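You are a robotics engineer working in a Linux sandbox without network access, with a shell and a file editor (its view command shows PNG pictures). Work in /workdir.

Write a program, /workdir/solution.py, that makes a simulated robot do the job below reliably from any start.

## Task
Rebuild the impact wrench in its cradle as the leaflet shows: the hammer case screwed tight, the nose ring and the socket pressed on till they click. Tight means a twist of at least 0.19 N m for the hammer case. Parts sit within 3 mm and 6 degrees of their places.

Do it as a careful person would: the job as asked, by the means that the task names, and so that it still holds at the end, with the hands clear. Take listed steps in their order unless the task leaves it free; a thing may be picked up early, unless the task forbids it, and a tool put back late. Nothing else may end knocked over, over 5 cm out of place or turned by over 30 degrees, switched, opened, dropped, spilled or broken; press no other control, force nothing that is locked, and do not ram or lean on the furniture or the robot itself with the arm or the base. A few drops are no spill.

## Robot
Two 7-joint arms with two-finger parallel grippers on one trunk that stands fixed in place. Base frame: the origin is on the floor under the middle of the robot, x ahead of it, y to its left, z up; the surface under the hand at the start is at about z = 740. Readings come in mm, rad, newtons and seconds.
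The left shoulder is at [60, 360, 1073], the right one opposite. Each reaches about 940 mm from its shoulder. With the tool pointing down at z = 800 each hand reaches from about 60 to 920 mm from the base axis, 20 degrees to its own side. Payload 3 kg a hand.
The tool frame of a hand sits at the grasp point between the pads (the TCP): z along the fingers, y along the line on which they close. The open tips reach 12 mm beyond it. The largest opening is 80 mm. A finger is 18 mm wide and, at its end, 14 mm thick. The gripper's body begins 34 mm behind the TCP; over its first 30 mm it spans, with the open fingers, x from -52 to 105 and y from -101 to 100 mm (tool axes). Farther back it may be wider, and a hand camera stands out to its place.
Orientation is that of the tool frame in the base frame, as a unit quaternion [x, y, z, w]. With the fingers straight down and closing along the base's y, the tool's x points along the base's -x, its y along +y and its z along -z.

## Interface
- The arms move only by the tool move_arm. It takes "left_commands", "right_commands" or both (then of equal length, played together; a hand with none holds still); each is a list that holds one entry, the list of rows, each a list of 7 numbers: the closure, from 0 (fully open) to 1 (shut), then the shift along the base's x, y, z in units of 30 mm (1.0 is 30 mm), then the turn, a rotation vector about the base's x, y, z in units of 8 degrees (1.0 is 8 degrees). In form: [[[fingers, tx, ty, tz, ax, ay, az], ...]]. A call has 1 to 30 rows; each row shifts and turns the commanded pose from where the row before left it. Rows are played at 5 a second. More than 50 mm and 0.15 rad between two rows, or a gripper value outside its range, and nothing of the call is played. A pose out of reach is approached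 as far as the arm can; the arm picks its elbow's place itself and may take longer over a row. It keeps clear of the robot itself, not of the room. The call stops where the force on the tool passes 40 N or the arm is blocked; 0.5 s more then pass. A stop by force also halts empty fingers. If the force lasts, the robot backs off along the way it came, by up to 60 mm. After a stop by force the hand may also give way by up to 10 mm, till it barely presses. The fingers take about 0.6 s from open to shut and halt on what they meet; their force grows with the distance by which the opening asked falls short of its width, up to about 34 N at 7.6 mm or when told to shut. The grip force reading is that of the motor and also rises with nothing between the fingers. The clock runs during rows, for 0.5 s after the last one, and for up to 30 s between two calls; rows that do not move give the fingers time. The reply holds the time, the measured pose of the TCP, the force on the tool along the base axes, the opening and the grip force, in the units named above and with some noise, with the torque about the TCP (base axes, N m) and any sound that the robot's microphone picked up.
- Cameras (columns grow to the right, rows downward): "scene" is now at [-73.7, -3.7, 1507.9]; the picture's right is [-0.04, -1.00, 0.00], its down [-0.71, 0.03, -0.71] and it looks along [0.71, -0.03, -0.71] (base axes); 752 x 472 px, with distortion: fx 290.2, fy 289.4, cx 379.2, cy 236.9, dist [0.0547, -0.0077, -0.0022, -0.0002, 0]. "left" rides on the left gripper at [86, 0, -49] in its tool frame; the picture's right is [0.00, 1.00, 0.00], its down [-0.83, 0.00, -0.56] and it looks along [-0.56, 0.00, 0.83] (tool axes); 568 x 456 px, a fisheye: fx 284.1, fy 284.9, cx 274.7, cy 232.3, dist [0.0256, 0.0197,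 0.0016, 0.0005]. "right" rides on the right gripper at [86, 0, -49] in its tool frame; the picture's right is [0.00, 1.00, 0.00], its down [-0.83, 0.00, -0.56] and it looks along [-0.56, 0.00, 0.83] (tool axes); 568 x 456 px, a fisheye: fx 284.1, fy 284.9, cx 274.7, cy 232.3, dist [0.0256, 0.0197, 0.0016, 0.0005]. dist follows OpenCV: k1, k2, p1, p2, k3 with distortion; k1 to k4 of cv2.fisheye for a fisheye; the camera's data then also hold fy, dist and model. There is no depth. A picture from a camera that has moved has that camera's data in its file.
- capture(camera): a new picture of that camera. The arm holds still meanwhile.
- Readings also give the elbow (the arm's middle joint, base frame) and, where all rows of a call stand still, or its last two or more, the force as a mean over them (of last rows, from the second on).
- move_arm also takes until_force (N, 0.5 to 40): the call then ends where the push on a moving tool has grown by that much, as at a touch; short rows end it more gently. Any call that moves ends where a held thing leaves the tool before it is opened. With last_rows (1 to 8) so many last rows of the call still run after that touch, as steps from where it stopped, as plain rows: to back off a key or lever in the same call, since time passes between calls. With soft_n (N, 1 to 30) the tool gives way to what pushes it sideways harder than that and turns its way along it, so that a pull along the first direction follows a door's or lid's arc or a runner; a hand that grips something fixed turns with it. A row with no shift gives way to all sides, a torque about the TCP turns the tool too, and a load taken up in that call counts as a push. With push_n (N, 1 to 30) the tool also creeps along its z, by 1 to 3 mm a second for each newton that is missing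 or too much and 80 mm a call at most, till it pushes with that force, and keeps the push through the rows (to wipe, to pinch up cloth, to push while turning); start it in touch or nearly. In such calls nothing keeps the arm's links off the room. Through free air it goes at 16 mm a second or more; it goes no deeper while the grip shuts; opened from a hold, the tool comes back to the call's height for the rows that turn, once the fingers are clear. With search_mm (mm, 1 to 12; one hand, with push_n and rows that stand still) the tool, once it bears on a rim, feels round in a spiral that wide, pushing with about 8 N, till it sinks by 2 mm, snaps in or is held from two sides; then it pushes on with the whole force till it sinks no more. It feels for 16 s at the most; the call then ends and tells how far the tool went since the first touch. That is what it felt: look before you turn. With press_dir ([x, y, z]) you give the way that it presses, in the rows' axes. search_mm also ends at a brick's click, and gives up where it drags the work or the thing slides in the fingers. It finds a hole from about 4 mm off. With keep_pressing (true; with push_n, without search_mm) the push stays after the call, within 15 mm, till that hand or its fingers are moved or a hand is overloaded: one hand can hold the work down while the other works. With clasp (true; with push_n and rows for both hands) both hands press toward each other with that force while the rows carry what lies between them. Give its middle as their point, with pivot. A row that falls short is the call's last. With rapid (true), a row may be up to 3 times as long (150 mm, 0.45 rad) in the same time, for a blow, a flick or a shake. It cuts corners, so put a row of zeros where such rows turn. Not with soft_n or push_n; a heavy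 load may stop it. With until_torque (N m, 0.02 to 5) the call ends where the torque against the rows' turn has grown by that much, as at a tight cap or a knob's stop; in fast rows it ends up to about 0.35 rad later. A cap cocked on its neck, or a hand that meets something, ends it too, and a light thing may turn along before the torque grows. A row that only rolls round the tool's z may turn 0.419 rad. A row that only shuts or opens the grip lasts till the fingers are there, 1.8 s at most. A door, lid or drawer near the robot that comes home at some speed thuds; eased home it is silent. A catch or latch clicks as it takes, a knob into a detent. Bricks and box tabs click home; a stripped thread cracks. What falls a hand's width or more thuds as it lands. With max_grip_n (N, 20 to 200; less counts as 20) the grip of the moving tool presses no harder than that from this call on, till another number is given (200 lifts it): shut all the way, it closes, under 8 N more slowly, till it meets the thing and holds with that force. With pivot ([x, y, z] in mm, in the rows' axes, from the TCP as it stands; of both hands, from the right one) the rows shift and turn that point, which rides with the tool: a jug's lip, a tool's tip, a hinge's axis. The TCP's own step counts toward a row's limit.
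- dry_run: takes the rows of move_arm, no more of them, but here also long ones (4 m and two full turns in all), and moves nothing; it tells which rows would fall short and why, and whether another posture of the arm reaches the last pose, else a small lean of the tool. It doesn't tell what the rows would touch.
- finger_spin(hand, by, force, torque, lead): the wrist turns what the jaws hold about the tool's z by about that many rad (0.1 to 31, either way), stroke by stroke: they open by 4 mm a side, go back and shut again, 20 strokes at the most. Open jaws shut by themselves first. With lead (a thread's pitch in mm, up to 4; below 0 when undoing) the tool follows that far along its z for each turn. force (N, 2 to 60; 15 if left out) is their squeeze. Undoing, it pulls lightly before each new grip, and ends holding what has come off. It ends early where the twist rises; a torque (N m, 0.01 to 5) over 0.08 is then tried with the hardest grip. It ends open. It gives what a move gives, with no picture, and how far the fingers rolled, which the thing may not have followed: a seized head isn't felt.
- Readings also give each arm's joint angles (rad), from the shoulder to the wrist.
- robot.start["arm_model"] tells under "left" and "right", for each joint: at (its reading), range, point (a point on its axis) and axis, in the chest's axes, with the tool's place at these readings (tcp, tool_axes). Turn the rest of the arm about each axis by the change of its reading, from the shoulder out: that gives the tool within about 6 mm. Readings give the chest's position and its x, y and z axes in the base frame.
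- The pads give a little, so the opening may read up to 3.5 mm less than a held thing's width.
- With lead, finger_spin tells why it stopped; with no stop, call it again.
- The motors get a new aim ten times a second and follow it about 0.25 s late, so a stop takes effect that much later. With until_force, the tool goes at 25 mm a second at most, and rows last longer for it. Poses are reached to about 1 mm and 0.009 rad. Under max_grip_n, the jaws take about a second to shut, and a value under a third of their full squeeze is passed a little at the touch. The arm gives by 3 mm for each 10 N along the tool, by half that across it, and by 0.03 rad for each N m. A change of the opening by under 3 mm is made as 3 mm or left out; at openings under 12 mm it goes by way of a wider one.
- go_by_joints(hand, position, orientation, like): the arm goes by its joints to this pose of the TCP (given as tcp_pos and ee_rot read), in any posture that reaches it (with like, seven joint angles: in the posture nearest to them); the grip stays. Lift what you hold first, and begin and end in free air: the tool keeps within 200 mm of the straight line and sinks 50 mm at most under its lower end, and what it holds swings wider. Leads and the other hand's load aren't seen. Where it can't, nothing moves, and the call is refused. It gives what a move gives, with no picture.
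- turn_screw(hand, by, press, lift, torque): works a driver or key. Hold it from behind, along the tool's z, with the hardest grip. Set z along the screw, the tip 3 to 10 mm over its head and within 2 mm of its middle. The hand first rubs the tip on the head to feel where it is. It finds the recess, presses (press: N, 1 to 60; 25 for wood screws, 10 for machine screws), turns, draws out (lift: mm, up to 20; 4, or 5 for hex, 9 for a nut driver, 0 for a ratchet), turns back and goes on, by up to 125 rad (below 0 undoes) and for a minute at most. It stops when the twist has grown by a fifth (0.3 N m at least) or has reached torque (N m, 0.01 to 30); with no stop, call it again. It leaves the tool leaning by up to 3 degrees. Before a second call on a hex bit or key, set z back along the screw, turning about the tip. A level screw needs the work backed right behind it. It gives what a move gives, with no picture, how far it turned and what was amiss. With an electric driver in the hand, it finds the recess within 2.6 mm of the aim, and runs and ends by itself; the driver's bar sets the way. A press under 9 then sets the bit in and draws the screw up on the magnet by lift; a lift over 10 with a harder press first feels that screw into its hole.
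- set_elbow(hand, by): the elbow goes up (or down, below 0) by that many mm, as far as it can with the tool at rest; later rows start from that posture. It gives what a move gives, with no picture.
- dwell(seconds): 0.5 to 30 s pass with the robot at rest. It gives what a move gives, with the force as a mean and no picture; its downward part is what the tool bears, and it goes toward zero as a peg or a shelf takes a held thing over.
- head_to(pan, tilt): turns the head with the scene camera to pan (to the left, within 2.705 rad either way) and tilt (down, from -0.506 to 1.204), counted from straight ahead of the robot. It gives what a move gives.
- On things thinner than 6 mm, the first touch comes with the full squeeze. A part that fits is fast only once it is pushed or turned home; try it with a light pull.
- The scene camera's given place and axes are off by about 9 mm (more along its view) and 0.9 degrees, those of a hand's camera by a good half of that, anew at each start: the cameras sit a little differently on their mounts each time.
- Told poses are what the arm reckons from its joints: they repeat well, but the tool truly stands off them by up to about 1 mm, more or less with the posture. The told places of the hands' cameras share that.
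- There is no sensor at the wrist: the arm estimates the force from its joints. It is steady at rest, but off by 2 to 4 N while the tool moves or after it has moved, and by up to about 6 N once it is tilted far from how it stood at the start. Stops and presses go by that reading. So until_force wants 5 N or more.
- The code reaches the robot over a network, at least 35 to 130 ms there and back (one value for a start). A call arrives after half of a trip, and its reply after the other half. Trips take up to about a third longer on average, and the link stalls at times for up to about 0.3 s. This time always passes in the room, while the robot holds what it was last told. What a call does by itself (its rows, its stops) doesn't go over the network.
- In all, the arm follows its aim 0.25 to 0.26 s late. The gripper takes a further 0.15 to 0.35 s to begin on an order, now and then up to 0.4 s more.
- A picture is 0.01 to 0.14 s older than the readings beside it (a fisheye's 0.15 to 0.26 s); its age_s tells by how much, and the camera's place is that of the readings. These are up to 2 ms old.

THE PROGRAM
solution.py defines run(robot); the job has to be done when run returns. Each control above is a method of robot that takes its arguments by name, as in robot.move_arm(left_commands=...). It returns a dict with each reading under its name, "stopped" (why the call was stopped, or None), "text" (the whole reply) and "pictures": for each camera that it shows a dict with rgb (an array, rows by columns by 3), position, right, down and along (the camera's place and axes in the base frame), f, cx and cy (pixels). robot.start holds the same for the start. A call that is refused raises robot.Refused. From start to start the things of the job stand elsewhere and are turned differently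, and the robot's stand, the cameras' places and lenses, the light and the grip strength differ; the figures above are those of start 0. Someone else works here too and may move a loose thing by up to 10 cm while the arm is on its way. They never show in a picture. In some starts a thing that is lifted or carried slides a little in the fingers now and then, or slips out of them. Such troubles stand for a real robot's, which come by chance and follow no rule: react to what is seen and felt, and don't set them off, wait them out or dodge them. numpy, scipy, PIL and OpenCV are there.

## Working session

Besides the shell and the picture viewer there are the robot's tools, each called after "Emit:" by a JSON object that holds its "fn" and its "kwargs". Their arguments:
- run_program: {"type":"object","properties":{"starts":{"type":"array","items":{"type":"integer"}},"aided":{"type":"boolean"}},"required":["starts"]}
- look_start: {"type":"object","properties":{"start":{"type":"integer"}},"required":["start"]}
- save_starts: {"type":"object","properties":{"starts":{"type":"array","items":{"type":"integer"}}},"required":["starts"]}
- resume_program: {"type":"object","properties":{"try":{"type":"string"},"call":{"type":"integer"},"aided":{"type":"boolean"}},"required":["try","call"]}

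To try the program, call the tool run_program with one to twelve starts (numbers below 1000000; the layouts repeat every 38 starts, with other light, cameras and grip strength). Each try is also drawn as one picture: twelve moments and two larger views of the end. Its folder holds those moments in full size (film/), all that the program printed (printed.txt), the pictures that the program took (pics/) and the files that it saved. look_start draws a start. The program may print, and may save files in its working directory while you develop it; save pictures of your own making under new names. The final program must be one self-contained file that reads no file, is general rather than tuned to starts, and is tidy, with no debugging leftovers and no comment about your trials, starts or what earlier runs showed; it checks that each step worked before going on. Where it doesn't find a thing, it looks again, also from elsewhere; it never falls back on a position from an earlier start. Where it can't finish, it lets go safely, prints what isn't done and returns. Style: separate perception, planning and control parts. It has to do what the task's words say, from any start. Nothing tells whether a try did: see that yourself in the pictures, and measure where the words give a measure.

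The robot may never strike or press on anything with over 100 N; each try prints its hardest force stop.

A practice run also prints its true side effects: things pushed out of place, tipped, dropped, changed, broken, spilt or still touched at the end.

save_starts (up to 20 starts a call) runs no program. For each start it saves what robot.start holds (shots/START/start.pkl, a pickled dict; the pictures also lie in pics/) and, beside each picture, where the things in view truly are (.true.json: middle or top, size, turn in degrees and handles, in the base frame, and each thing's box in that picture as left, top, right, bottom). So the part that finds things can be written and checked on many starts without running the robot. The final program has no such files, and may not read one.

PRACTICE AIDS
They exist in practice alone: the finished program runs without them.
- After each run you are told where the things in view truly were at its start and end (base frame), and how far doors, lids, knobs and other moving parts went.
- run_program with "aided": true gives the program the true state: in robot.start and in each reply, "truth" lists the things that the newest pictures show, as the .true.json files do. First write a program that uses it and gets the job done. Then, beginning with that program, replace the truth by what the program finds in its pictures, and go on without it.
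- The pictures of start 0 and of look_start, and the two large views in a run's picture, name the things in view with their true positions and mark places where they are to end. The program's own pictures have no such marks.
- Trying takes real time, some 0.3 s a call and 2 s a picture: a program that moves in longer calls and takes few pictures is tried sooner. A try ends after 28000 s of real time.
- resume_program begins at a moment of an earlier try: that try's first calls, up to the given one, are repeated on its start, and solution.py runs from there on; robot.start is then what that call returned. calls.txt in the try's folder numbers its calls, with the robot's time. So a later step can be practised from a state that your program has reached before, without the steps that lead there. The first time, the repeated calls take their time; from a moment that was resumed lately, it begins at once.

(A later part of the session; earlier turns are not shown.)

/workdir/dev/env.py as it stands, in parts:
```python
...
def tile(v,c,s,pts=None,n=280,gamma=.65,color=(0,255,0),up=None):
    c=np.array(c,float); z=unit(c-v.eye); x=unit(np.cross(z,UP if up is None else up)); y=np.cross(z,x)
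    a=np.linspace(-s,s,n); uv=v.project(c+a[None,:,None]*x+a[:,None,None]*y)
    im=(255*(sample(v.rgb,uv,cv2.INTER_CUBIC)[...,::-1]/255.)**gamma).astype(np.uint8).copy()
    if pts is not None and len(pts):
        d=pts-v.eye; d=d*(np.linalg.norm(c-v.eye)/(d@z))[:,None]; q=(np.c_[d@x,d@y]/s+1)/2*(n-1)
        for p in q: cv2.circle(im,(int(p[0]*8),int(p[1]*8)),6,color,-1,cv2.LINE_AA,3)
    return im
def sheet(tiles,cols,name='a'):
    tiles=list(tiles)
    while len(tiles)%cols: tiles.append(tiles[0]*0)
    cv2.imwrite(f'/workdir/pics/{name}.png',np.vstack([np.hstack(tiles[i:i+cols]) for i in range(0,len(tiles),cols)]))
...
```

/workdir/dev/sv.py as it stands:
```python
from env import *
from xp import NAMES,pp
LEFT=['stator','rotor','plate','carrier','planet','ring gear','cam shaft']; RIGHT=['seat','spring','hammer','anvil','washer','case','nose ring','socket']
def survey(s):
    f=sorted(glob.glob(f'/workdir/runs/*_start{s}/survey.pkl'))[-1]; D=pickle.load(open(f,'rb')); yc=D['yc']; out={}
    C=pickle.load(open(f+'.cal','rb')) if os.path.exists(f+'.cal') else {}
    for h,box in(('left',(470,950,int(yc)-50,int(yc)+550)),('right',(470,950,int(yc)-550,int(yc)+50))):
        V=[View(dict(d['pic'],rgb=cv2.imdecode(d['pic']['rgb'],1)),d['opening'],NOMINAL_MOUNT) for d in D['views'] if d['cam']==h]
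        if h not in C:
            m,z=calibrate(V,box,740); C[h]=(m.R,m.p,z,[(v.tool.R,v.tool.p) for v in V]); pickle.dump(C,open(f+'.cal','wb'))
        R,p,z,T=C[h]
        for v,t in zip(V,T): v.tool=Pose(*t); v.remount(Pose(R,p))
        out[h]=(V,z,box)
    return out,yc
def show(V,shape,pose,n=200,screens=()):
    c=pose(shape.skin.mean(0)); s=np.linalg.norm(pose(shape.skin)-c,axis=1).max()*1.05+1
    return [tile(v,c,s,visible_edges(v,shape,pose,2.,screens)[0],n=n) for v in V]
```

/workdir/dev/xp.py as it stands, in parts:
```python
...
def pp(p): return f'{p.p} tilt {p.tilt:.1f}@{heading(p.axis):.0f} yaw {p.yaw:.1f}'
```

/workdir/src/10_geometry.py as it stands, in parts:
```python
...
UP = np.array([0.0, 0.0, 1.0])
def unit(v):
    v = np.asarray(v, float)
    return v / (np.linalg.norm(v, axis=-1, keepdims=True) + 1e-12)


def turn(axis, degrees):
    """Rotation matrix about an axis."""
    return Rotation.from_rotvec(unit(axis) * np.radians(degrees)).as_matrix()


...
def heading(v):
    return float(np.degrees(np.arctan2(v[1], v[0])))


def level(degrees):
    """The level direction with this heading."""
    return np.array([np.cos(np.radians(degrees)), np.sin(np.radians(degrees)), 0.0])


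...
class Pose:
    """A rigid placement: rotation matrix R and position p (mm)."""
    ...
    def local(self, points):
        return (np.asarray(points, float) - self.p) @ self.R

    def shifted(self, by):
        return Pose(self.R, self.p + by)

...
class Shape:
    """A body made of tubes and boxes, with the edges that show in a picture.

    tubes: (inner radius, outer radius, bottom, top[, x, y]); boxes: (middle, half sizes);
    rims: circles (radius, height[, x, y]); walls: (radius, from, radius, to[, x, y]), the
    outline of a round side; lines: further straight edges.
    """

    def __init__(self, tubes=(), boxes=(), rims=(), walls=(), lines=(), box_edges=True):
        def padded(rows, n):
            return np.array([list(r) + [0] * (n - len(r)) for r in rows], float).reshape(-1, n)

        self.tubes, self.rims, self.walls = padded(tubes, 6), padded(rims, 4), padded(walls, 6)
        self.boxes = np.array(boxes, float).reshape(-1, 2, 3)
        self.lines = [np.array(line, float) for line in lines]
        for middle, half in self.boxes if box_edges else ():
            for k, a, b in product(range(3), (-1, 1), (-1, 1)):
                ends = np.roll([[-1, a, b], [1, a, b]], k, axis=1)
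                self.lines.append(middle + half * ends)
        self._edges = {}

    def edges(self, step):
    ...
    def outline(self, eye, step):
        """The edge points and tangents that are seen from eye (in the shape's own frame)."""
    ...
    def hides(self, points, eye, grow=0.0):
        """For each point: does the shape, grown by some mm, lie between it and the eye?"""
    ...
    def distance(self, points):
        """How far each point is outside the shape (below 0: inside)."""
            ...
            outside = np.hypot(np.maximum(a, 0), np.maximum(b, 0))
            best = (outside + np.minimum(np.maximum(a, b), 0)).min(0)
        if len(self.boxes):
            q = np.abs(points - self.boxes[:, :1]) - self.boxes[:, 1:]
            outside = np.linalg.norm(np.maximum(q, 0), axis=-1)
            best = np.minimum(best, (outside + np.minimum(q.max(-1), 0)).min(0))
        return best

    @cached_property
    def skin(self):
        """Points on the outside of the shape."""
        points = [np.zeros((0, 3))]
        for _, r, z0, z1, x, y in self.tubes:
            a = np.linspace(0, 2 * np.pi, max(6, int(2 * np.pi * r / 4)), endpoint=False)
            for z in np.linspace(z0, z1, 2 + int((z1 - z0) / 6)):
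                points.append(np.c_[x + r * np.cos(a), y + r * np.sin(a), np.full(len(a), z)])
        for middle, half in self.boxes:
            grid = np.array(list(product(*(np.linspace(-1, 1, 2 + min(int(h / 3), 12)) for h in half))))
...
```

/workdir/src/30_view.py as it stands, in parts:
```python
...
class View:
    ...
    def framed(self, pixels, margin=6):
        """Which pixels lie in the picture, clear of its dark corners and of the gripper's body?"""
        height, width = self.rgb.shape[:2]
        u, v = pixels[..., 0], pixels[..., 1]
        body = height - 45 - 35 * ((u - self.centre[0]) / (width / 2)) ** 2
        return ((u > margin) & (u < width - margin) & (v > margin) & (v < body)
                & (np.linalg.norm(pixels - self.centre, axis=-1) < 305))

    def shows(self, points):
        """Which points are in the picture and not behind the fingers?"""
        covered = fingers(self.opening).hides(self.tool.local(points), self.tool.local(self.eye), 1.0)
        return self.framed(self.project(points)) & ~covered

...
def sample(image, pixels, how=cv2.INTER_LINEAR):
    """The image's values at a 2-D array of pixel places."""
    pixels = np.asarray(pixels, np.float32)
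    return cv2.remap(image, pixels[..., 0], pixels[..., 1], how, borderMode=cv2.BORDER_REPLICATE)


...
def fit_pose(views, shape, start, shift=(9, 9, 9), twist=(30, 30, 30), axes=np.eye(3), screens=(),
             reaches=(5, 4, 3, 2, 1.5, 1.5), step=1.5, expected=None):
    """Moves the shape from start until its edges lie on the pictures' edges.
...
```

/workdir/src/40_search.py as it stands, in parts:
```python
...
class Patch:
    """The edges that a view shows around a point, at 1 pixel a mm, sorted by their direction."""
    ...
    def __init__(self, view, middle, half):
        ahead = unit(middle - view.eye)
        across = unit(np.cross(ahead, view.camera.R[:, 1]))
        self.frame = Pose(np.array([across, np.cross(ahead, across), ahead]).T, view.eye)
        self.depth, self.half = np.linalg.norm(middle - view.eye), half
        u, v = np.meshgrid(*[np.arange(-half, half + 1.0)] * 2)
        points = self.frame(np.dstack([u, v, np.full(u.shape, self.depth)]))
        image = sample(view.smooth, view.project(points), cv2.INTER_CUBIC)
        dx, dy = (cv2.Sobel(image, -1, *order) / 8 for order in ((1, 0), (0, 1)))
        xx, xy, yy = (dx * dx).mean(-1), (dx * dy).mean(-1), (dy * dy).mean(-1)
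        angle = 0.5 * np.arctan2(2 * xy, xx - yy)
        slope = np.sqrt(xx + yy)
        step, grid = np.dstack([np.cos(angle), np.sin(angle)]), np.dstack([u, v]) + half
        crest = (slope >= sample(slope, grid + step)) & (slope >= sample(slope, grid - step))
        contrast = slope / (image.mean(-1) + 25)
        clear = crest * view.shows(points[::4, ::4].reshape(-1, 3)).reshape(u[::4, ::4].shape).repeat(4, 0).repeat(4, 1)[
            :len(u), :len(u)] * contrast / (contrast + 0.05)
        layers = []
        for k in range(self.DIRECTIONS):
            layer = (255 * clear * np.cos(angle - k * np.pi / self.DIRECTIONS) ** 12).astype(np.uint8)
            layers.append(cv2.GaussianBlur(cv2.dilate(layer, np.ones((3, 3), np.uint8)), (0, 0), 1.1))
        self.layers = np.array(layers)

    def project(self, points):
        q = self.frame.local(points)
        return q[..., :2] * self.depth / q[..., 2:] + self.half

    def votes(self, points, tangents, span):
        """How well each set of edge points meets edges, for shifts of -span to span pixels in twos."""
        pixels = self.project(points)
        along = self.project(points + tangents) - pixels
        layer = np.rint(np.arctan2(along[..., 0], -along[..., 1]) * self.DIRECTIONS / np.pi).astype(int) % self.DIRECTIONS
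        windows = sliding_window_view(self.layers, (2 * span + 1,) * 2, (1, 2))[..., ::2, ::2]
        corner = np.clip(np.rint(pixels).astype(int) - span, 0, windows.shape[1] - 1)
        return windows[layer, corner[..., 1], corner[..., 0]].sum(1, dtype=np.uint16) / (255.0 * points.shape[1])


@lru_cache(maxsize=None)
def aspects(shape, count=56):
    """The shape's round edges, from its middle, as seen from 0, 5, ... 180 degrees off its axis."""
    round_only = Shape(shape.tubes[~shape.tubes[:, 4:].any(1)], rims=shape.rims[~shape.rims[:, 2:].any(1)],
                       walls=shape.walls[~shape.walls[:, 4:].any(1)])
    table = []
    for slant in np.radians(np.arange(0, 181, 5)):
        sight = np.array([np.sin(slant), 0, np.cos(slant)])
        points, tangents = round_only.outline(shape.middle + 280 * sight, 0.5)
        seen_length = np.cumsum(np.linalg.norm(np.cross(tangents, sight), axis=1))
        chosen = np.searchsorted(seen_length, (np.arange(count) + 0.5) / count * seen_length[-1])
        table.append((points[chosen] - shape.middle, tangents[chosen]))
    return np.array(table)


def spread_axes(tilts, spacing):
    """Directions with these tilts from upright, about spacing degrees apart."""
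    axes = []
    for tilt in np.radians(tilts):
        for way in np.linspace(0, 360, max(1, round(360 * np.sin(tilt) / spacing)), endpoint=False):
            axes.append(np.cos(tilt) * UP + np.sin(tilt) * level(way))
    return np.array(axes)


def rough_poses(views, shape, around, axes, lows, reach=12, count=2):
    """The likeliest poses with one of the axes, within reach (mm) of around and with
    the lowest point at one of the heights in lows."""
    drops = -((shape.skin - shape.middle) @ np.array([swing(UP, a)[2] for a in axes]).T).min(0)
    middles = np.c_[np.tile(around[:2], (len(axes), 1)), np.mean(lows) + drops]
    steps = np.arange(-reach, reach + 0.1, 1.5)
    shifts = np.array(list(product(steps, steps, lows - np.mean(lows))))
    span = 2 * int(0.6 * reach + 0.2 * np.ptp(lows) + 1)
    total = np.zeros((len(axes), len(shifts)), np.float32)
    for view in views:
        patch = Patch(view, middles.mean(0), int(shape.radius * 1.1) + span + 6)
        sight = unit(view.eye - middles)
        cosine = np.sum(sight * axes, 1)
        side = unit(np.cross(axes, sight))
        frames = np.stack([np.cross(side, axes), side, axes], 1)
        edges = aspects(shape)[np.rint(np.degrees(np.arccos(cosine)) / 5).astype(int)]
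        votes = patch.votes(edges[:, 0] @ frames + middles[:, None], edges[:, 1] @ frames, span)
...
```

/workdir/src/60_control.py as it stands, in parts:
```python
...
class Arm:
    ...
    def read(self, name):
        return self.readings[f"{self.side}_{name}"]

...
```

View /workdir/pics/a.png

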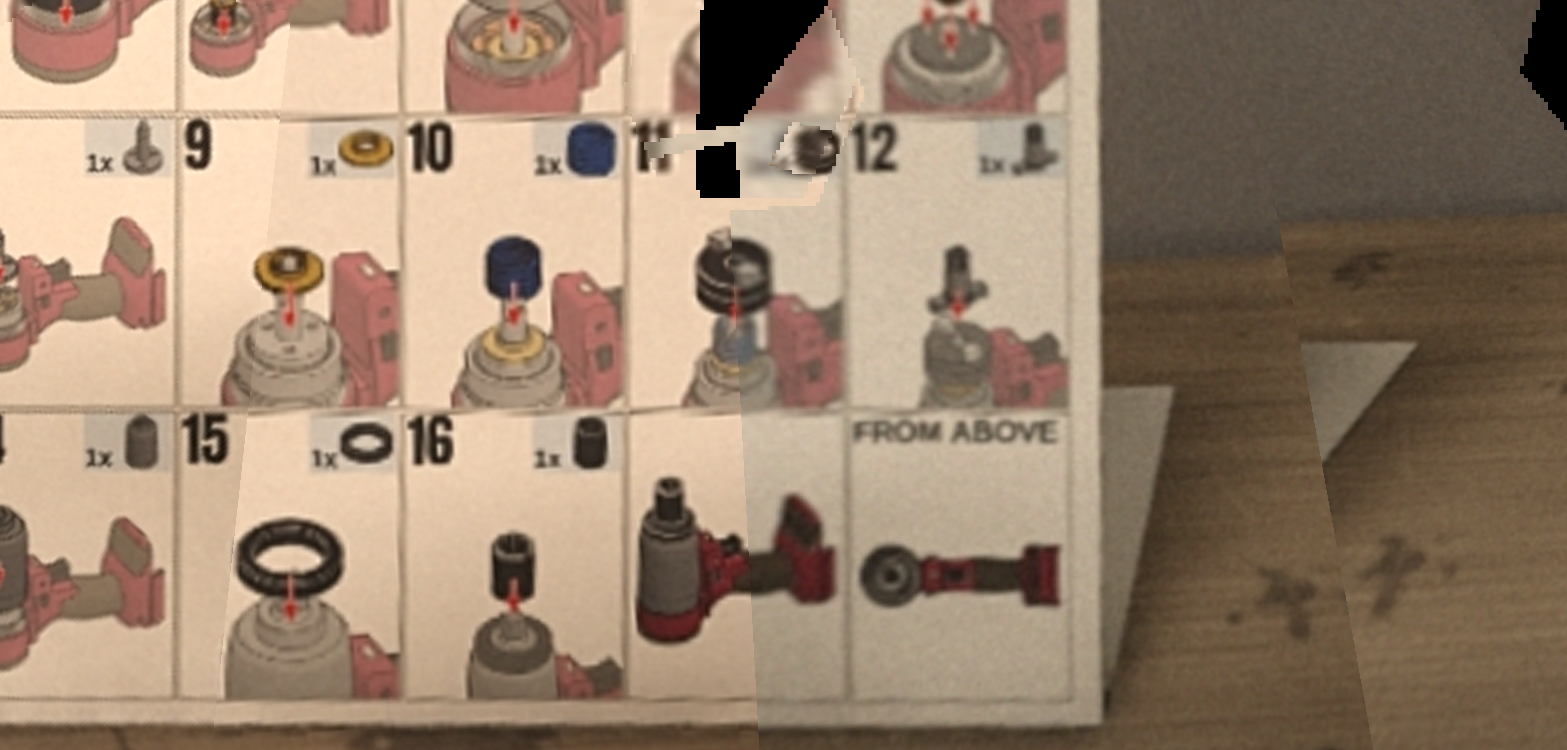

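```bash
cd /workdir && python3 - <<'E'
p='/workdir/src/10_geometry.py'; s=open(p).read()
i=s.index("    @cached_property\n    def skin(self):")
s=s[:i]+'''    def surface(self, step):
        """Points all over the shape, step mm apart at most."""
        def span(low, high):
            return np.linspace(low, high, 2 + int((high - low) / step))

        points = []
        for r_in, r_out, z0, z1, x, y in self.tubes:
            for r, z in [(r_out, z) for z in span(z0, z1)] + list(product(span(r_in, r_out)[:-1], (z0, z1))):
                a = np.linspace(0, 2 * np.pi, 6 + int(2 * np.pi * r / step), endpoint=False)
                points.append(np.c_[x + r * np.cos(a), y + r * np.sin(a), np.full(len(a), z)])
        for middle, half in self.boxes:
            for k in range(3):
                sides = [(-h, h) if i == k else span(-h, h) for i, h in enumerate(half)]
                points.append(middle + np.stack(np.meshgrid(*sides), -1).reshape(-1, 3))
        return np.unique(np.vstack(points).round(3), axis=0)

    @cached_property
    def skin(self):
        return self.surface(5.0)

    @cached_property
    def fine_skin(self):
        return self.surface(1.9)

    @cached_property
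    def height(self):
        return float(self.skin[:, 2].max())

    @cached_property
    def middle(self):
        return (self.skin[:, 2].min() + self.height) / 2 * UP

    @cached_property
    def radius(self):
        return float(np.linalg.norm(self.skin - self.middle, axis=1).max())
'''
s=s.replace('''    outline of a round side; lines: further straight edges.
    """

    def __init__(self, tubes=(), boxes=(), rims=(), walls=(), lines=(), box_edges=True):''','''    outline of a round side; lines: further straight edges; period: the turn about z (degrees)
    after which it looks the same, 0 if it is round.
    """

    def __init__(self, tubes=(), boxes=(), rims=(), walls=(), lines=(), box_edges=True, period=0):''')
s=s.replace("        self._edges = {}\n","        self.period = period\n        self._edges = {}\n")
open(p,'w').write(s)
E
cat > src/20_models.py <<'E'
# ======================================================================
# Models (mm and degrees; a part's z runs up its axis from its underside)
# ======================================================================

TABLE = 740.0
BOARD_THICKNESS = 9.0
FINGERTIP = 11.0
NOMINAL_MOUNT = Pose(np.array([[0, 1, 0], unit([-0.8265, 0, -0.563]), unit([-0.563, 0, 0.8265])]).T, (86, 0, -49))

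# The gripper's body, the box at its back, the camera and the wrist, in the tool's frame.
PALM = Shape(boxes=[((0, 0, -53), (20, 102, 17)), ((0, 0, -92), (31, 102, 22)), ((-40, 0, -65), (12, 17, 19)),
                    ((92, 0, -68), (19, 19, 19)), ((52, 0, -88), (22, 8, 12))],
             tubes=[(0, 46, -270, -110)], box_edges=False)


@lru_cache(maxsize=256)
def fingers(opening):
    """The two fingers in the tool's frame."""
    boxes = []
    for side in (-1, 1):
        boxes += [((0, side * (opening / 2 + 7), FINGERTIP - 9), (9, 7, 9)),
                  ((0, side * (opening / 2 + 14), -11), (10, 7, 4)),
                  ((0, side * (opening / 2 + 17), -25), (10.5, 10, 10))]
    return Shape(boxes=boxes, box_edges=False)


def board(pegs):
    """A parts board with its pegs (radius, top, x, y)."""
    corners = [(x, y, BOARD_THICKNESS) for x, y in ((125, 105), (-125, 105), (-125, -105), (125, -105))]
    return Shape(tubes=[(0, r, BOARD_THICKNESS, top, x, y) for r, top, x, y in pegs],
                 boxes=[((0, 0, BOARD_THICKNESS / 2), (125, 105, BOARD_THICKNESS / 2))],
                 lines=zip(corners, corners[1:] + corners[:1]), box_edges=False)


BOARDS = {"left": board([(13, 17, 5, 60), (4.5, 22, 5, 60), (15, 18, 5, -2), (11, 18, -70, -12)]
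                        + [(r, top, *p) for r, top in ((4.5, 13.5), (2, 20)) for p in ((76, 68), (86, 31), (76, -8))]),
          "right": board([(5.5, 17, -3, -63), (9, 17, -70, 5), (11, 16.5, -3, 3), (7.5, 22, -3, 3),
                          (11, 16.5, -70, 65), (5, 22, -70, 65)])}

# The housing and its cradle have their origin in the middle of the bore's rim, x along the handle.
HOUSING = Shape(tubes=[(25.4, 27.5, -9, 0), (23.7, 30.6, -56, -9), (31.2, 40.1, -66, -42)],
                boxes=[((43.5, 0, -2), (10.5, 17, 43))],
                rims=[(25.5, 0.2), (27.5, -0.5), (27.6, -8.5), (30.4, -9), (40.1, -42)],
                walls=[(27.6, -8, 27.6, -1), (30.8, -42, 30.8, -9)], box_edges=False)
CRADLE = Shape(boxes=[((67, 0, -69.5), (133, 75, 4)), ((66, 0, -15), (12, 17, 50)), ((105, 0, -30), (28, 22, 36)),
                      ((150, 0, -10), (24, 32, 56)), ((150, 0, -45), (22, 55, 22))], box_edges=False)
RIM_HEIGHT = 73.7

# The leaflet's stand has its origin on its foot line and x pointing up its face.
LEAFLET = Shape(boxes=[((100, 0, 0), (100, 450, 0.1))], box_edges=False)
LEAFLET_SLOPE = 60.0

PINS = [12.1 * level(a)[:2] for a in (0, 120, 240)]


def dog_edges(side):
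    """The edges of one of the hammer's two wedge-shaped dogs."""
    corners = [side * np.array(c) for c in ((14, -3.6), (22.2, -6.6), (23, 0), (22.2, 6.6), (14, 3.6))]
    top = [((*a, 29), (*b, 29)) for a, b in zip(corners, corners[1:] + corners[:1])]
    return top + [((*c, 22), (*c, 29)) for c in corners if c[1]]


@dataclass(frozen=True, eq=False)
class Part:
    """A kind of part.

    tone: its colour against the table's (see tones); waist: width, bottom and top of the round
    stretch that the fingers take; holds: heights of the TCP on its axis; seat: the height of its
    underside over the housing's rim when home; fall: how far above that it may be let go;
    mate: the part that centres it; can_lie: whether it rests on its side; two_way: whether
    either end may be up.
    """
    name: str
    shape: Shape
    tone: tuple
    waist: tuple
    holds: tuple
    seat: float
    fall: float = 6.0
    mate: str = None
    can_lie: bool = False
    two_way: bool = False


STATOR = Part("stator", Shape(
    tubes=[(19.4, 22.9, 0, 32), (13.2, 19.5, 2, 29)], rims=[(22.8, 0.3), (22.8, 31.7), (19.4, 31.9)],
    walls=[(22.85, 0, 22.85, 32)]),
    tone=(-0.95, 0.13, -0.02), waist=(45.8, 0, 32), holds=(35,), seat=-45.5, fall=28, can_lie=True, two_way=True)
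ROTOR = Part("rotor", Shape(
    tubes=[(0, 3.5, 0, 8.5), (0, 12.4, 8.5, 35), (0, 4.9, 35, 64)],
    rims=[(12.2, 8.7), (12.45, 31), (12.4, 35), (5.2, 35), (4.75, 63.8), (3.4, 0)],
    walls=[(12.3, 8.5, 12.4, 35), (4.95, 35, 4.8, 64), (3.5, 0, 3.5, 8)]),
    tone=(-0.85, 0.15, 0.04), waist=(9.8, 35, 64), holds=(61, 58), seat=-47.5, fall=9, can_lie=True)
PLATE = Part("bearing plate", Shape(
    tubes=[(5.4, 24.2, 0, 11.4), (5.4, 23.7, 11, 12)], rims=[(24.2, 0), (23.7, 11.9), (9.45, 12), (5.4, 11.9)],
    walls=[(24.2, 0, 24.2, 11)]),
    tone=(0.3, -0.3, -0.03), waist=(48.4, 0, 11.5), holds=(16,), seat=-10.5, fall=9.5, mate="rotor")
CARRIER = Part("planet carrier", Shape(
    tubes=[(5.6, 19, 0, 4)] + [(0, 1.95, 4, 18.5, *p) for p in PINS],
    rims=[(18.95, 0.3), (19, 3.9), (5.6, 4), (5.5, 0.3)] + [(1.7, 18.3, *p) for p in PINS],
    walls=[(1.95, 4, 1.95, 18, *p) for p in PINS], period=120),
    tone=(-1.2, -0.25, -0.05), waist=(38, 0, 4), holds=(10,), seat=1.5, mate="rotor")
PLANET = Part("planet gear", Shape(
    tubes=[(2.35, 6.8, 0, 9)], rims=[(6.9, 0), (6.75, 9), (2.35, 9)], walls=[(7.15, 0, 7.15, 9)]),
    tone=(-0.3, 0.85, 0.3), waist=(13.8, 0, 9), holds=(12.5,), seat=5.5, fall=9, mate="planet carrier",
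    can_lie=True, two_way=True)
RING_GEAR = Part("ring gear", Shape(
    tubes=[(19.9, 24.3, 0, 14)], rims=[(24.25, 0.2), (24.3, 13.8), (19.9, 13.9), (20, 0.3)],
    walls=[(24.25, 0, 24.25, 14)]),
    tone=(-0.38, -0.05, -0.02), waist=(48.6, 0, 14), holds=(14,), seat=1.5, mate="planet carrier", two_way=True)
CAM_SHAFT = Part("cam shaft", Shape(
    tubes=[(0, 18.5, 0, 5.5), (0, 5.9, 5, 42), (0, 2.9, 42, 49), (0, 2.4, 49, 50)],
    rims=[(18.5, 0), (18.5, 5.5), (5.85, 5.5), (5.75, 41.9), (2.4, 49.6)] + [(2.4, 5.5, *p) for p in PINS],
    walls=[(5.9, 5.5, 5.9, 42), (2.9, 42, 2.9, 49)], period=120),
    tone=(-0.25, -0.24, -0.03), waist=(11.8, 6, 42), holds=(31,), seat=14.5, fall=1.5, mate="planet carrier",
    can_lie=True)
SEAT = Part("spring seat", Shape(
    tubes=[(6.5, 15.9, 0, 3), (6.5, 8.7, 3, 8)], rims=[(15.8, 0.3), (15.85, 2.9), (8.8, 3.3), (8.5, 7.7), (6.5, 7.8)],
    walls=[(8.7, 3, 8.7, 8)]),
    tone=(0.0, 0.78, 0.3), waist=(31.8, 0, 3), holds=(7,), seat=20, fall=16, mate="cam shaft")
SPRING = Part("spring", Shape(
    tubes=[(10.1, 13.6, 1, 21)], rims=[(13.5, 1.2), (13.5, 20.8), (10.1, 20.9), (10, 1.5)], walls=[(13.9, 2, 13.9, 20)]),
    tone=(-0.5, -1.23, -0.1), waist=(27.6, 1, 21), holds=(16,), seat=23, mate="cam shaft", can_lie=True, two_way=True)
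HAMMER = Part("hammer", Shape(
    tubes=[(6.5, 23.3, 0, 22)], boxes=[((s * 18.3, 0, 25.5), (4.2, 4.5, 3.5)) for s in (-1, 1)],
    rims=[(23.2, 0.3), (23.3, 22), (6.55, 22)], walls=[(23.25, 0, 23.25, 22)],
    lines=dog_edges(1) + dog_edges(-1), box_edges=False, period=180),
    tone=(-1.15, -0.26, -0.04), waist=(46.6, 0, 22), holds=(18,), seat=34, mate="cam shaft", can_lie=True)
ANVIL = Part("anvil", Shape(
    tubes=[(0, 10.4, 0, 7), (0, 8.8, 7, 30.3)],
    boxes=[((0, s * 15.4, 3.5), (3.5, 5.5, 3.5)) for s in (-1, 1)] + [((0, 0, 36.6), (6.2, 6.2, 6.3))],
    rims=[(10.35, 0.3), (10.35, 7), (8.6, 30.3)], walls=[(8.9, 7, 8.9, 30), (10.35, 0, 10.35, 7)], period=180),
    tone=(-0.35, -0.05, 0.0), waist=(17.6, 7, 30), holds=(23,), seat=56, fall=3, mate="cam shaft", can_lie=True)
WASHER = Part("thrust washer", Shape(
    tubes=[(9.6, 14.9, 0.3, 3)], rims=[(14.8, 0.6), (14.85, 3), (9.6, 2.8)]),
    tone=(0.7, -0.2, 0.0), waist=(29.8, 0, 3), holds=(7,), seat=63, fall=14, mate="anvil", two_way=True)
CASE = Part("hammer case", Shape(
    tubes=[(28.1, 29.7, 0, 10), (25.2, 29.5, 10, 45), (25.2, 28.4, 45, 76), (10, 23.4, 76, 84), (10, 17.1, 84, 93.4)],
    rims=[(29.5, 0), (28.1, 0), (28.3, 76), (23.4, 84), (17.1, 84.2), (17.1, 93.2), (10, 93.4)],
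    walls=[(29.95, 1, 29.9, 20), (29.75, 20, 29.4, 45), (29.4, 45, 28.5, 75), (17.1, 84, 17.1, 93)]),
    tone=(-0.36, -0.21, -0.03), waist=(58, 10, 76), holds=(72, 77), seat=-9, fall=9, can_lie=True)
NOSE_RING = Part("nose ring", Shape(
    tubes=[(17, 24.6, 1, 9.5), (18, 23, 0, 11)], rims=[(24.6, 1.2), (24.6, 9.3), (17, 9.5), (16.9, 1.2)],
    walls=[(24.85, 1, 24.85, 10)]),
    tone=(-1.03, -0.18, -0.02), waist=(49.4, 1, 10), holds=(12,), seat=75, mate="hammer case", two_way=True)
SOCKET = Part("socket", Shape(
    tubes=[(7, 13.4, 0, 15), (10, 13.4, 15, 38)], rims=[(13.25, 0.2), (13.25, 37.8)], walls=[(13.45, 0, 13.45, 38)]),
    tone=(-1.2, -0.25, -0.04), waist=(26.9, 0, 38), holds=(26,), seat=86, mate="anvil", can_lie=True)

# The leaflet's order.
STEPS = [STATOR, ROTOR, PLATE, CARRIER, PLANET, PLANET, PLANET, RING_GEAR, CAM_SHAFT,
         SEAT, SPRING, HAMMER, ANVIL, WASHER, CASE, NOSE_RING, SOCKET]
E
python3 - <<'E'
p='/workdir/src/40_search.py'; s=open(p).read()
i=s.index("@lru_cache(maxsize=None)\ndef aspects")
s=s[:i]+'''@lru_cache(maxsize=None)
def aspect(shape, slant, bearing, count=56):
    """Evenly spread edge points (from the middle) and tangents, as seen from one direction."""
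    sight = turn(UP, bearing) @ turn((0, 1, 0), slant) @ UP
    points, tangents = shape.outline(shape.middle + 280 * sight, 0.8)
    seen_length = np.cumsum(np.linalg.norm(np.cross(tangents, sight), axis=1))
    chosen = np.searchsorted(seen_length, (np.arange(count) + 0.5) / count * seen_length[-1])
    return np.array([points[chosen] - shape.middle, tangents[chosen]]) @ turn(UP, bearing)


@lru_cache(maxsize=None)
def attitudes(part, tumbled):
    """The ways in which a part may be turned at rest; a tumbled one may also be upside down."""
    shape = part.shape
    tilts = [0, 8, 15, 22, 29] + [80, 91, 102] * part.can_lie
    if tumbled:
        tilts += [40, 52] + [66, 114] * part.can_lie + [180, 170, 160, 150] * (not part.two_way)
    spacing, found = np.clip(260 / shape.radius, 6, 12), []
    for tilt in tilts:
        rolls = np.arange(0, shape.period or 1, 20) if part is not ANVIL or not 60 < tilt < 120 else [0]
        ways = np.linspace(0, 360, max(1, round(360 * np.sin(np.radians(tilt)) / spacing)), endpoint=False)
        found += [turn(UP, way) @ turn((0, 1, 0), tilt) @ turn(UP, roll) for way in ways for roll in rolls]
    return np.array(found)


def rough_poses(views, shape, around, turns, lows, reach=12, count=2):
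    """The likeliest poses with one of the turns, the middle within reach (mm) of around and
    the lowest point at one of the heights in lows."""
    axes = turns[:, :, 2]
    drops = -((shape.skin - shape.middle) @ turns[:, 2].T).min(0)
    middles = np.c_[np.tile(around[:2], (len(turns), 1)), np.mean(lows) + drops]
    steps = np.arange(-reach, reach + 0.1, 1.5)
    shifts = np.stack(np.meshgrid(steps, steps, lows - np.mean(lows)), -1).reshape(-1, 3)
    span = 2 * int(0.6 * reach + 0.2 * np.ptp(lows) + 1)
    total = np.zeros((len(turns), len(shifts)), np.uint16)
    for view in views:
        patch = Patch(view, middles.mean(0), int(shape.radius * 1.1) + span + 6)
        sight = unit(view.eye - middles)
        own = np.einsum("nij,ni->nj", turns, sight)
        slants = 6 * np.rint(np.degrees(np.arccos(own[:, 2])) / 6).astype(int)
        bearings = 10 * np.rint(np.degrees(np.arctan2(own[:, 1], own[:, 0])) / 10).astype(int) % (shape.period or 10)
        edges = np.array([aspect(shape, *key) for key in zip(slants.tolist(), bearings.tolist())])
        side = unit(np.cross(axes, sight))
        frames = np.stack([np.cross(side, axes), side, axes], 1)
        votes = patch.votes(edges[:, 0] @ frames + middles[:, None], edges[:, 1] @ frames, span)
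        cell = np.clip(np.rint((patch.project(middles.mean(0) + shifts) - patch.half + span) / 2), 0, span).astype(int)
        total += votes[:, cell[:, 1], cell[:, 0]]
    best, found = total.max(1) / (255 * len(views)), []
    for _ in range(count):
        k = best.argmax()
        found.append(Fit(Pose(turns[k], middles[k] + shifts[total[k].argmax()] - turns[k] @ shape.middle), best[k]))
        best[axes @ axes[k] > 0.98] = 0
    return found


def tones(rgb):
    """Brightness, warmth and yellowness, each on a log scale."""
    r, g, b = np.moveaxis(np.log(np.maximum(rgb, 0) + 6), -1, 0)
    return np.stack([(r + g + b) / 3, r - b, g - (r + b) / 2], -1)


def tone_match(views, part, pose):
    """How well (0 to 1) the colour inside the part's outline suits the part."""
    shape, seen = part.shape, [np.zeros((0, 3))]
    middle, spread = pose(shape.middle), np.linspace(-1.3, 1.3, 32) * shape.radius
    for view in views:
        ahead = unit(middle - view.eye)
        across = unit(np.cross(ahead, view.camera.R[:, 1]))
        points = middle + ahead * shape.radius + spread[:, None, None] * across + spread[:, None] * np.cross(ahead, across)
        points = points.reshape(-1, 3)
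        points = points[shape.hides(pose.local(points), pose.local(view.eye), -0.8) & view.shows(points)]
        if len(points):
            seen.append(tones(sample(view.smooth, view.project(points)[None]))[0] - view.table_tone)
    seen = np.vstack(seen)
    if not len(seen):
        return 0.0
    off = np.linalg.norm((np.median(seen, 0) - part.tone) / (0.5, 0.3, 0.12))
    return float(np.exp(-0.5 * max(off - 1, 0) ** 2))


def best_views(views, point, size, count=5):
    """The nearest views that show all within size (mm) of the point."""
    around = point + size * np.array([[0, 0, 0], [1, 0, 0], [-1, 0, 0], [0, 1, 0], [0, -1, 0]])
    showing = [view for view in views if view.shows(around).all() and np.linalg.norm(view.eye - point) < 450]
    return sorted(showing, key=lambda view: np.linalg.norm(view.eye - point))[:count]


def match_part(views, part, around, lows, tumbled=False, screens=()):
    """The best fit of a part whose middle is near around; its score includes the colour."""
    best = Fit(Pose(), 0.0)
    reach = 12 if part.shape.radius < 40 else 21
    for rough in rough_poses(views, part.shape, around, attitudes(part, tumbled), lows, reach):
        if rough.score * tone_match(views, part, rough.pose) > 0.2:
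            fit = fit_pose(views, part.shape, rough.pose, (3, 3, 3), (8, 8, 8), screens=screens,
                           reaches=(4, 3, 2, 1.5, 1.5), step=2.0)
            fit.score *= tone_match(views, part, fit.pose)
            best = max(best, fit, key=lambda f: f.score)
    return best
'''
s=s.replace("""        return windows[layer, corner[..., 1], corner[..., 0]].sum(1, dtype=np.uint16) / (255.0 * points.shape[1])""","""        return windows[layer, corner[..., 1], corner[..., 0]].sum(1, dtype=np.uint16) // points.shape[1]""")
s=s.replace("""        clear = crest * view.shows(points[::4, ::4].reshape(-1, 3)).reshape(u[::4, ::4].shape).repeat(4, 0).repeat(4, 1)[
            :len(u), :len(u)] * contrast / (contrast + 0.05)
""","""        clear = crest * view.framed(pixels) * contrast / (contrast + 0.05)
""").replace("""        points = self.frame(np.dstack([u, v, np.full(u.shape, self.depth)]))
        image = sample(view.smooth, view.project(points), cv2.INTER_CUBIC)""","""        pixels = view.project(self.frame(np.dstack([u, v, np.full(u.shape, self.depth)])))
        image = sample(view.smooth, pixels, cv2.INTER_CUBIC)""").replace("How well each set of edge points meets edges,","How well (0 to 255) each set of edge points meets edges,")
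open(p,'w').write(s)
E
cat > src/45_scene.py <<'E'
# ======================================================================
# Perception: the bench as a whole
# ======================================================================

@dataclass
class Thing:
    """A part and where it is."""
    part: Part
    pose: Pose
    score: float = 1.0

    @property
    def middle(self):
        return self.pose(self.part.shape.middle)

    @property
    def solid(self):
        return self.part.shape, self.pose

    def overlaps(self, other):
        inside = self.part.shape.distance(self.pose.local(other.pose(other.part.shape.skin))) < 1.0
        apart = np.linalg.norm(self.middle - other.middle)
        return inside.mean() > 0.15 or apart < 0.6 * max(self.part.shape.radius, other.part.shape.radius)


def red_middle(views):
    """Roughly the middle of the red wrench, or None."""
    middles = []
    for view in views:
        r, g, b = np.moveaxis(view.smooth + 4, -1, 0)
        rays = view.rays(np.argwhere((r > 2.1 * g) & (g < 1.13 * b) & (r > 45))[:, ::-1]) @ view.camera.R.T
        rays = rays[rays[:, 2] < -0.2]
        points = view.eye + rays * (TABLE + RIM_HEIGHT - view.eye[2]) / rays[:, 2:]
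        points = points[np.linalg.norm(points[:, :2], axis=1) < 1100]
        if len(points) > 400:
            middles.append(np.median(points, 0))
    return np.mean(middles, 0) if middles else None


class Chart:
    """The tones that several views show on a level plane, on a grid of 2 mm."""

    def __init__(self, views, box, height):
        x, y = np.meshgrid(np.arange(box[0], box[1], 2.0), np.arange(box[2], box[3], 2.0), indexing="ij")
        self.points = np.dstack([x, y, np.full(x.shape, height)])
        layers = []
        for view in views:
            layer = tones(sample(view.smooth, view.project(self.points))) - view.table_tone
            near = np.linalg.norm(self.points - view.eye, axis=-1) < 400
            layer[~(near & view.shows(self.points.reshape(-1, 3)).reshape(x.shape))] = np.nan
            layers.append(layer)
        self.layers = np.array(layers)
        self.count = np.isfinite(self.layers[..., 0]).sum(0)
        self.tone = self.median(self.layers)

    def median(self, layers):
        """The median over the views that show a cell, 0 where none does."""
        index = (np.maximum(self.count - 1, 0) // 2).reshape(1, *self.count.shape, *[1] * (layers.ndim - 3))
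        return np.nan_to_num(np.take_along_axis(np.sort(layers, 0), index, 0)[0])

    def at(self, image, points):
        return sample(image.astype(np.float32), (points[..., 1::-1] - self.points[0, 0, 1::-1]) / 2)

    def table_tone(self):
        """The commonest tone, which is the table's."""
        seen = self.tone[self.count > 1]
        return np.median(seen[seen[:, 0] < np.percentile(seen[:, 0], 75)], 0)


BOARD_TONE = np.array([0.45, 0.22, 0.06])


def find_board(views, chart, shape):
    """The fit of a parts board, which is paler and warmer than the table."""
    pale = (chart.tone[..., 0] > 0.22) & (chart.tone[..., 1] > 0.08)
    cover = cv2.GaussianBlur(cv2.blur(pale.astype(np.float32), (125, 105), borderType=cv2.BORDER_CONSTANT)
                             if False else cv2.blur(pale.astype(np.float32), (105, 125), borderType=cv2.BORDER_CONSTANT), (0, 0), 2)
    middle = chart.points[np.unravel_index(cover.argmax(), cover.shape)]
    starts = [Pose(turn(UP, yaw), (*middle[:2], TABLE)) for yaw in (-10, -5, 0, 5, 10)]
    return max((fit_pose(views, shape, start, (20, 20, 0.1), (0.01, 0.01, 5), reaches=(12, 9, 6, 3, 1.5), step=8)
                for start in starts), key=lambda fit: fit.score)


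def find_leaflet(charts, housing):
    """The pose of the leaflet's stand, from the line where the table's tone gives way to paper."""
    def contrast(x, yaw):
        line = np.array([x, housing.p[1], 0]) + np.arange(-400, 400, 4)[:, None] * level(yaw + 90)
        total = 0.0
        for chart, paper in zip(charts, papers):
            steps = chart.at(paper, line + np.array([3, 6, 9, -3, -6, -9])[:, None, None] * level(yaw))
            total += np.sum((steps[:3] - steps[3:]) * (chart.at(chart.count > 0, line[None]) > 0.5))
        return total

    papers = [(chart.tone[..., 0] > 0.3) & (chart.tone[..., 1] < 0.05) for chart in charts]
    x, yaw = max(product(np.arange(200, 340, 3) + housing.p[0], range(-24, 25, 2)), key=lambda key: contrast(*key))
    return Pose(turn(UP, yaw) @ turn((0, 1, 0), -LEAFLET_SLOPE), (x, housing.p[1], TABLE))


def odd_spots(chart, boards, known, least=1.3):
    """The places that look like neither table nor board nor a known solid, the oddest first."""
    flat = chart.points.reshape(-1, 3)
    on_board = np.zeros(len(flat), bool)
    for _, pose in boards:
        on_board |= (np.abs(pose.local(flat)[:, :2]) < (125, 105)).all(1)
    on_board = on_board.reshape(chart.count.shape).astype(np.uint8)
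    kernel = np.ones((5, 5), np.uint8)
    offs = [np.linalg.norm((chart.layers - tone) / (0.3, 0.13, 0.06), axis=-1) for tone in (0, BOARD_TONE)]
    off = np.where(cv2.erode(on_board, kernel), offs[1], np.where(cv2.dilate(on_board, kernel), np.minimum(*offs), offs[0]))
    odd = np.minimum(chart.median(off), 3.5) * (chart.count > 1)
    for shape, pose in known:
        near = np.flatnonzero(np.linalg.norm(flat - pose(shape.middle), axis=1) < shape.radius + 10)
        odd.ravel()[near[shape.distance(pose.local(flat[near])) < 9]] = 0
    spots = []
    for size, gain in ((16, 1.35), (8, 1.0), (3, 0.8)):
        blurred = gain * cv2.GaussianBlur(odd.astype(np.float32), (0, 0), size / 2)
        peaks = (blurred == cv2.dilate(blurred, np.ones((9, 9), np.uint8))) & (blurred > least)
        spots += [(value, size, point) for value, point in zip(blurred[peaks], chart.points[peaks])]
    return odd, sorted(spots, key=lambda spot: -spot[0])
E
cat > dev/t21.py <<'E'
from sv import *
ims=[]
for s in map(int,sys.argv[1:]):
    D,yc=survey(s); C=[]; B=[]
    H=Pose(None,(665,round(yc/50)*50,TABLE+RIM_HEIGHT))
    for h in D:
        V,z,box=D[h]; t0=time.time()
        for v in V: v.tool=v.tool.shifted((0,0,TABLE-z)); v.camera=v.camera.shifted((0,0,TABLE-z)); v.eye=v.camera.p; v.table_tone=0
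        box=(470,1000,yc+20,yc+560) if h=='left' else (470,1000,yc-560,yc-20)
        tone=Chart(V,(480,880,*box[2:]),TABLE).table_tone()
        for v in V: v.table_tone=tone
        c=Chart(V,box,TABLE+6); C.append(c); f=find_board(V,c,BOARDS[h]); B.append((BOARDS[h],f.pose)); print(s,h,pp(f.pose),f.score,time.time()-t0)
    L=find_leaflet(C,H); print(L.p,heading(L.R[:,0]),time.time()-t0)
    for h in D:
        V,z,box=D[h]; box=(470,1000,yc+20,yc+560) if h=='left' else (470,1000,yc-560,yc-20)
        c=Chart(V,box,TABLE+13)
        odd,sp=odd_spots(c,B,[(CRADLE,H),(HOUSING,H)])
        im=cv2.cvtColor(cv2.resize((odd*70).astype(np.uint8),None,fx=1.45,fy=1.45),cv2.COLOR_GRAY2BGR)
        for val,size,p in sp:
            q=((p[1::-1]-c.points[0,0,1::-1])/2*1.45).astype(int); cv2.circle(im,tuple(map(int,q)),size//2+1,(0,0,255) if val>2 else (0,255,0),1)
        print(len(sp),time.time()-t0); ims.append(im[::-1,::-1][:384,:390])
sheet(ims,4)
E
python3 dev/t21.py 0 3 5 7 2>&1 | tail -30
```

```text
0 left [693.53 256.39 739.86] tilt 0.0@40 yaw 4.1 0.5505691930256368 1.159165382385254
0 right [ 712.44 -264.85  739.89] tilt 0.0@-43 yaw 4.6 0.627944990097439 1.1276719570159912
[940.   0. 740.] 0.0 1.3355777263641357
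84 1.9392890930175781
838 2.5255990028381348
3 left [706.59 168.45 739.86] tilt 0.0@-14 yaw 2.8 0.6102894158979363 1.0308783054351807
3 right [ 710.91 -366.32  739.81] tilt 0.0@-90 yaw -1.8 0.655311723849094 1.013981819152832
[ 997. -100.  740.] 0.0 1.2170653343200684
135 1.7365412712097168
372 2.2770588397979736
5 left [707.97 264.6  739.86] tilt 0.0@39 yaw 3.1 0.5896974826855408 1.0406033992767334
5 right [ 695.58 -259.57  739.81] tilt 0.0@-66 yaw 1.2 0.5167993180803924 1.061826467514038
[919.   0. 740.] 0.0 1.2669312953948975
101 1.835939645767212
1135 2.3986947536468506
7 left [701.96 260.49 739.83] tilt 0.0@7 yaw -1.5 0.5790193555558266 1.0568852424621582
7 right [ 700.55 -265.19  739.8 ] tilt 0.0@-11 yaw 0.1 0.6458437171822606 1.05517578125
[943.   0. 740.] 0.0 1.2615935802459717
121 1.7987241744995117
334 2.3474280834198
```

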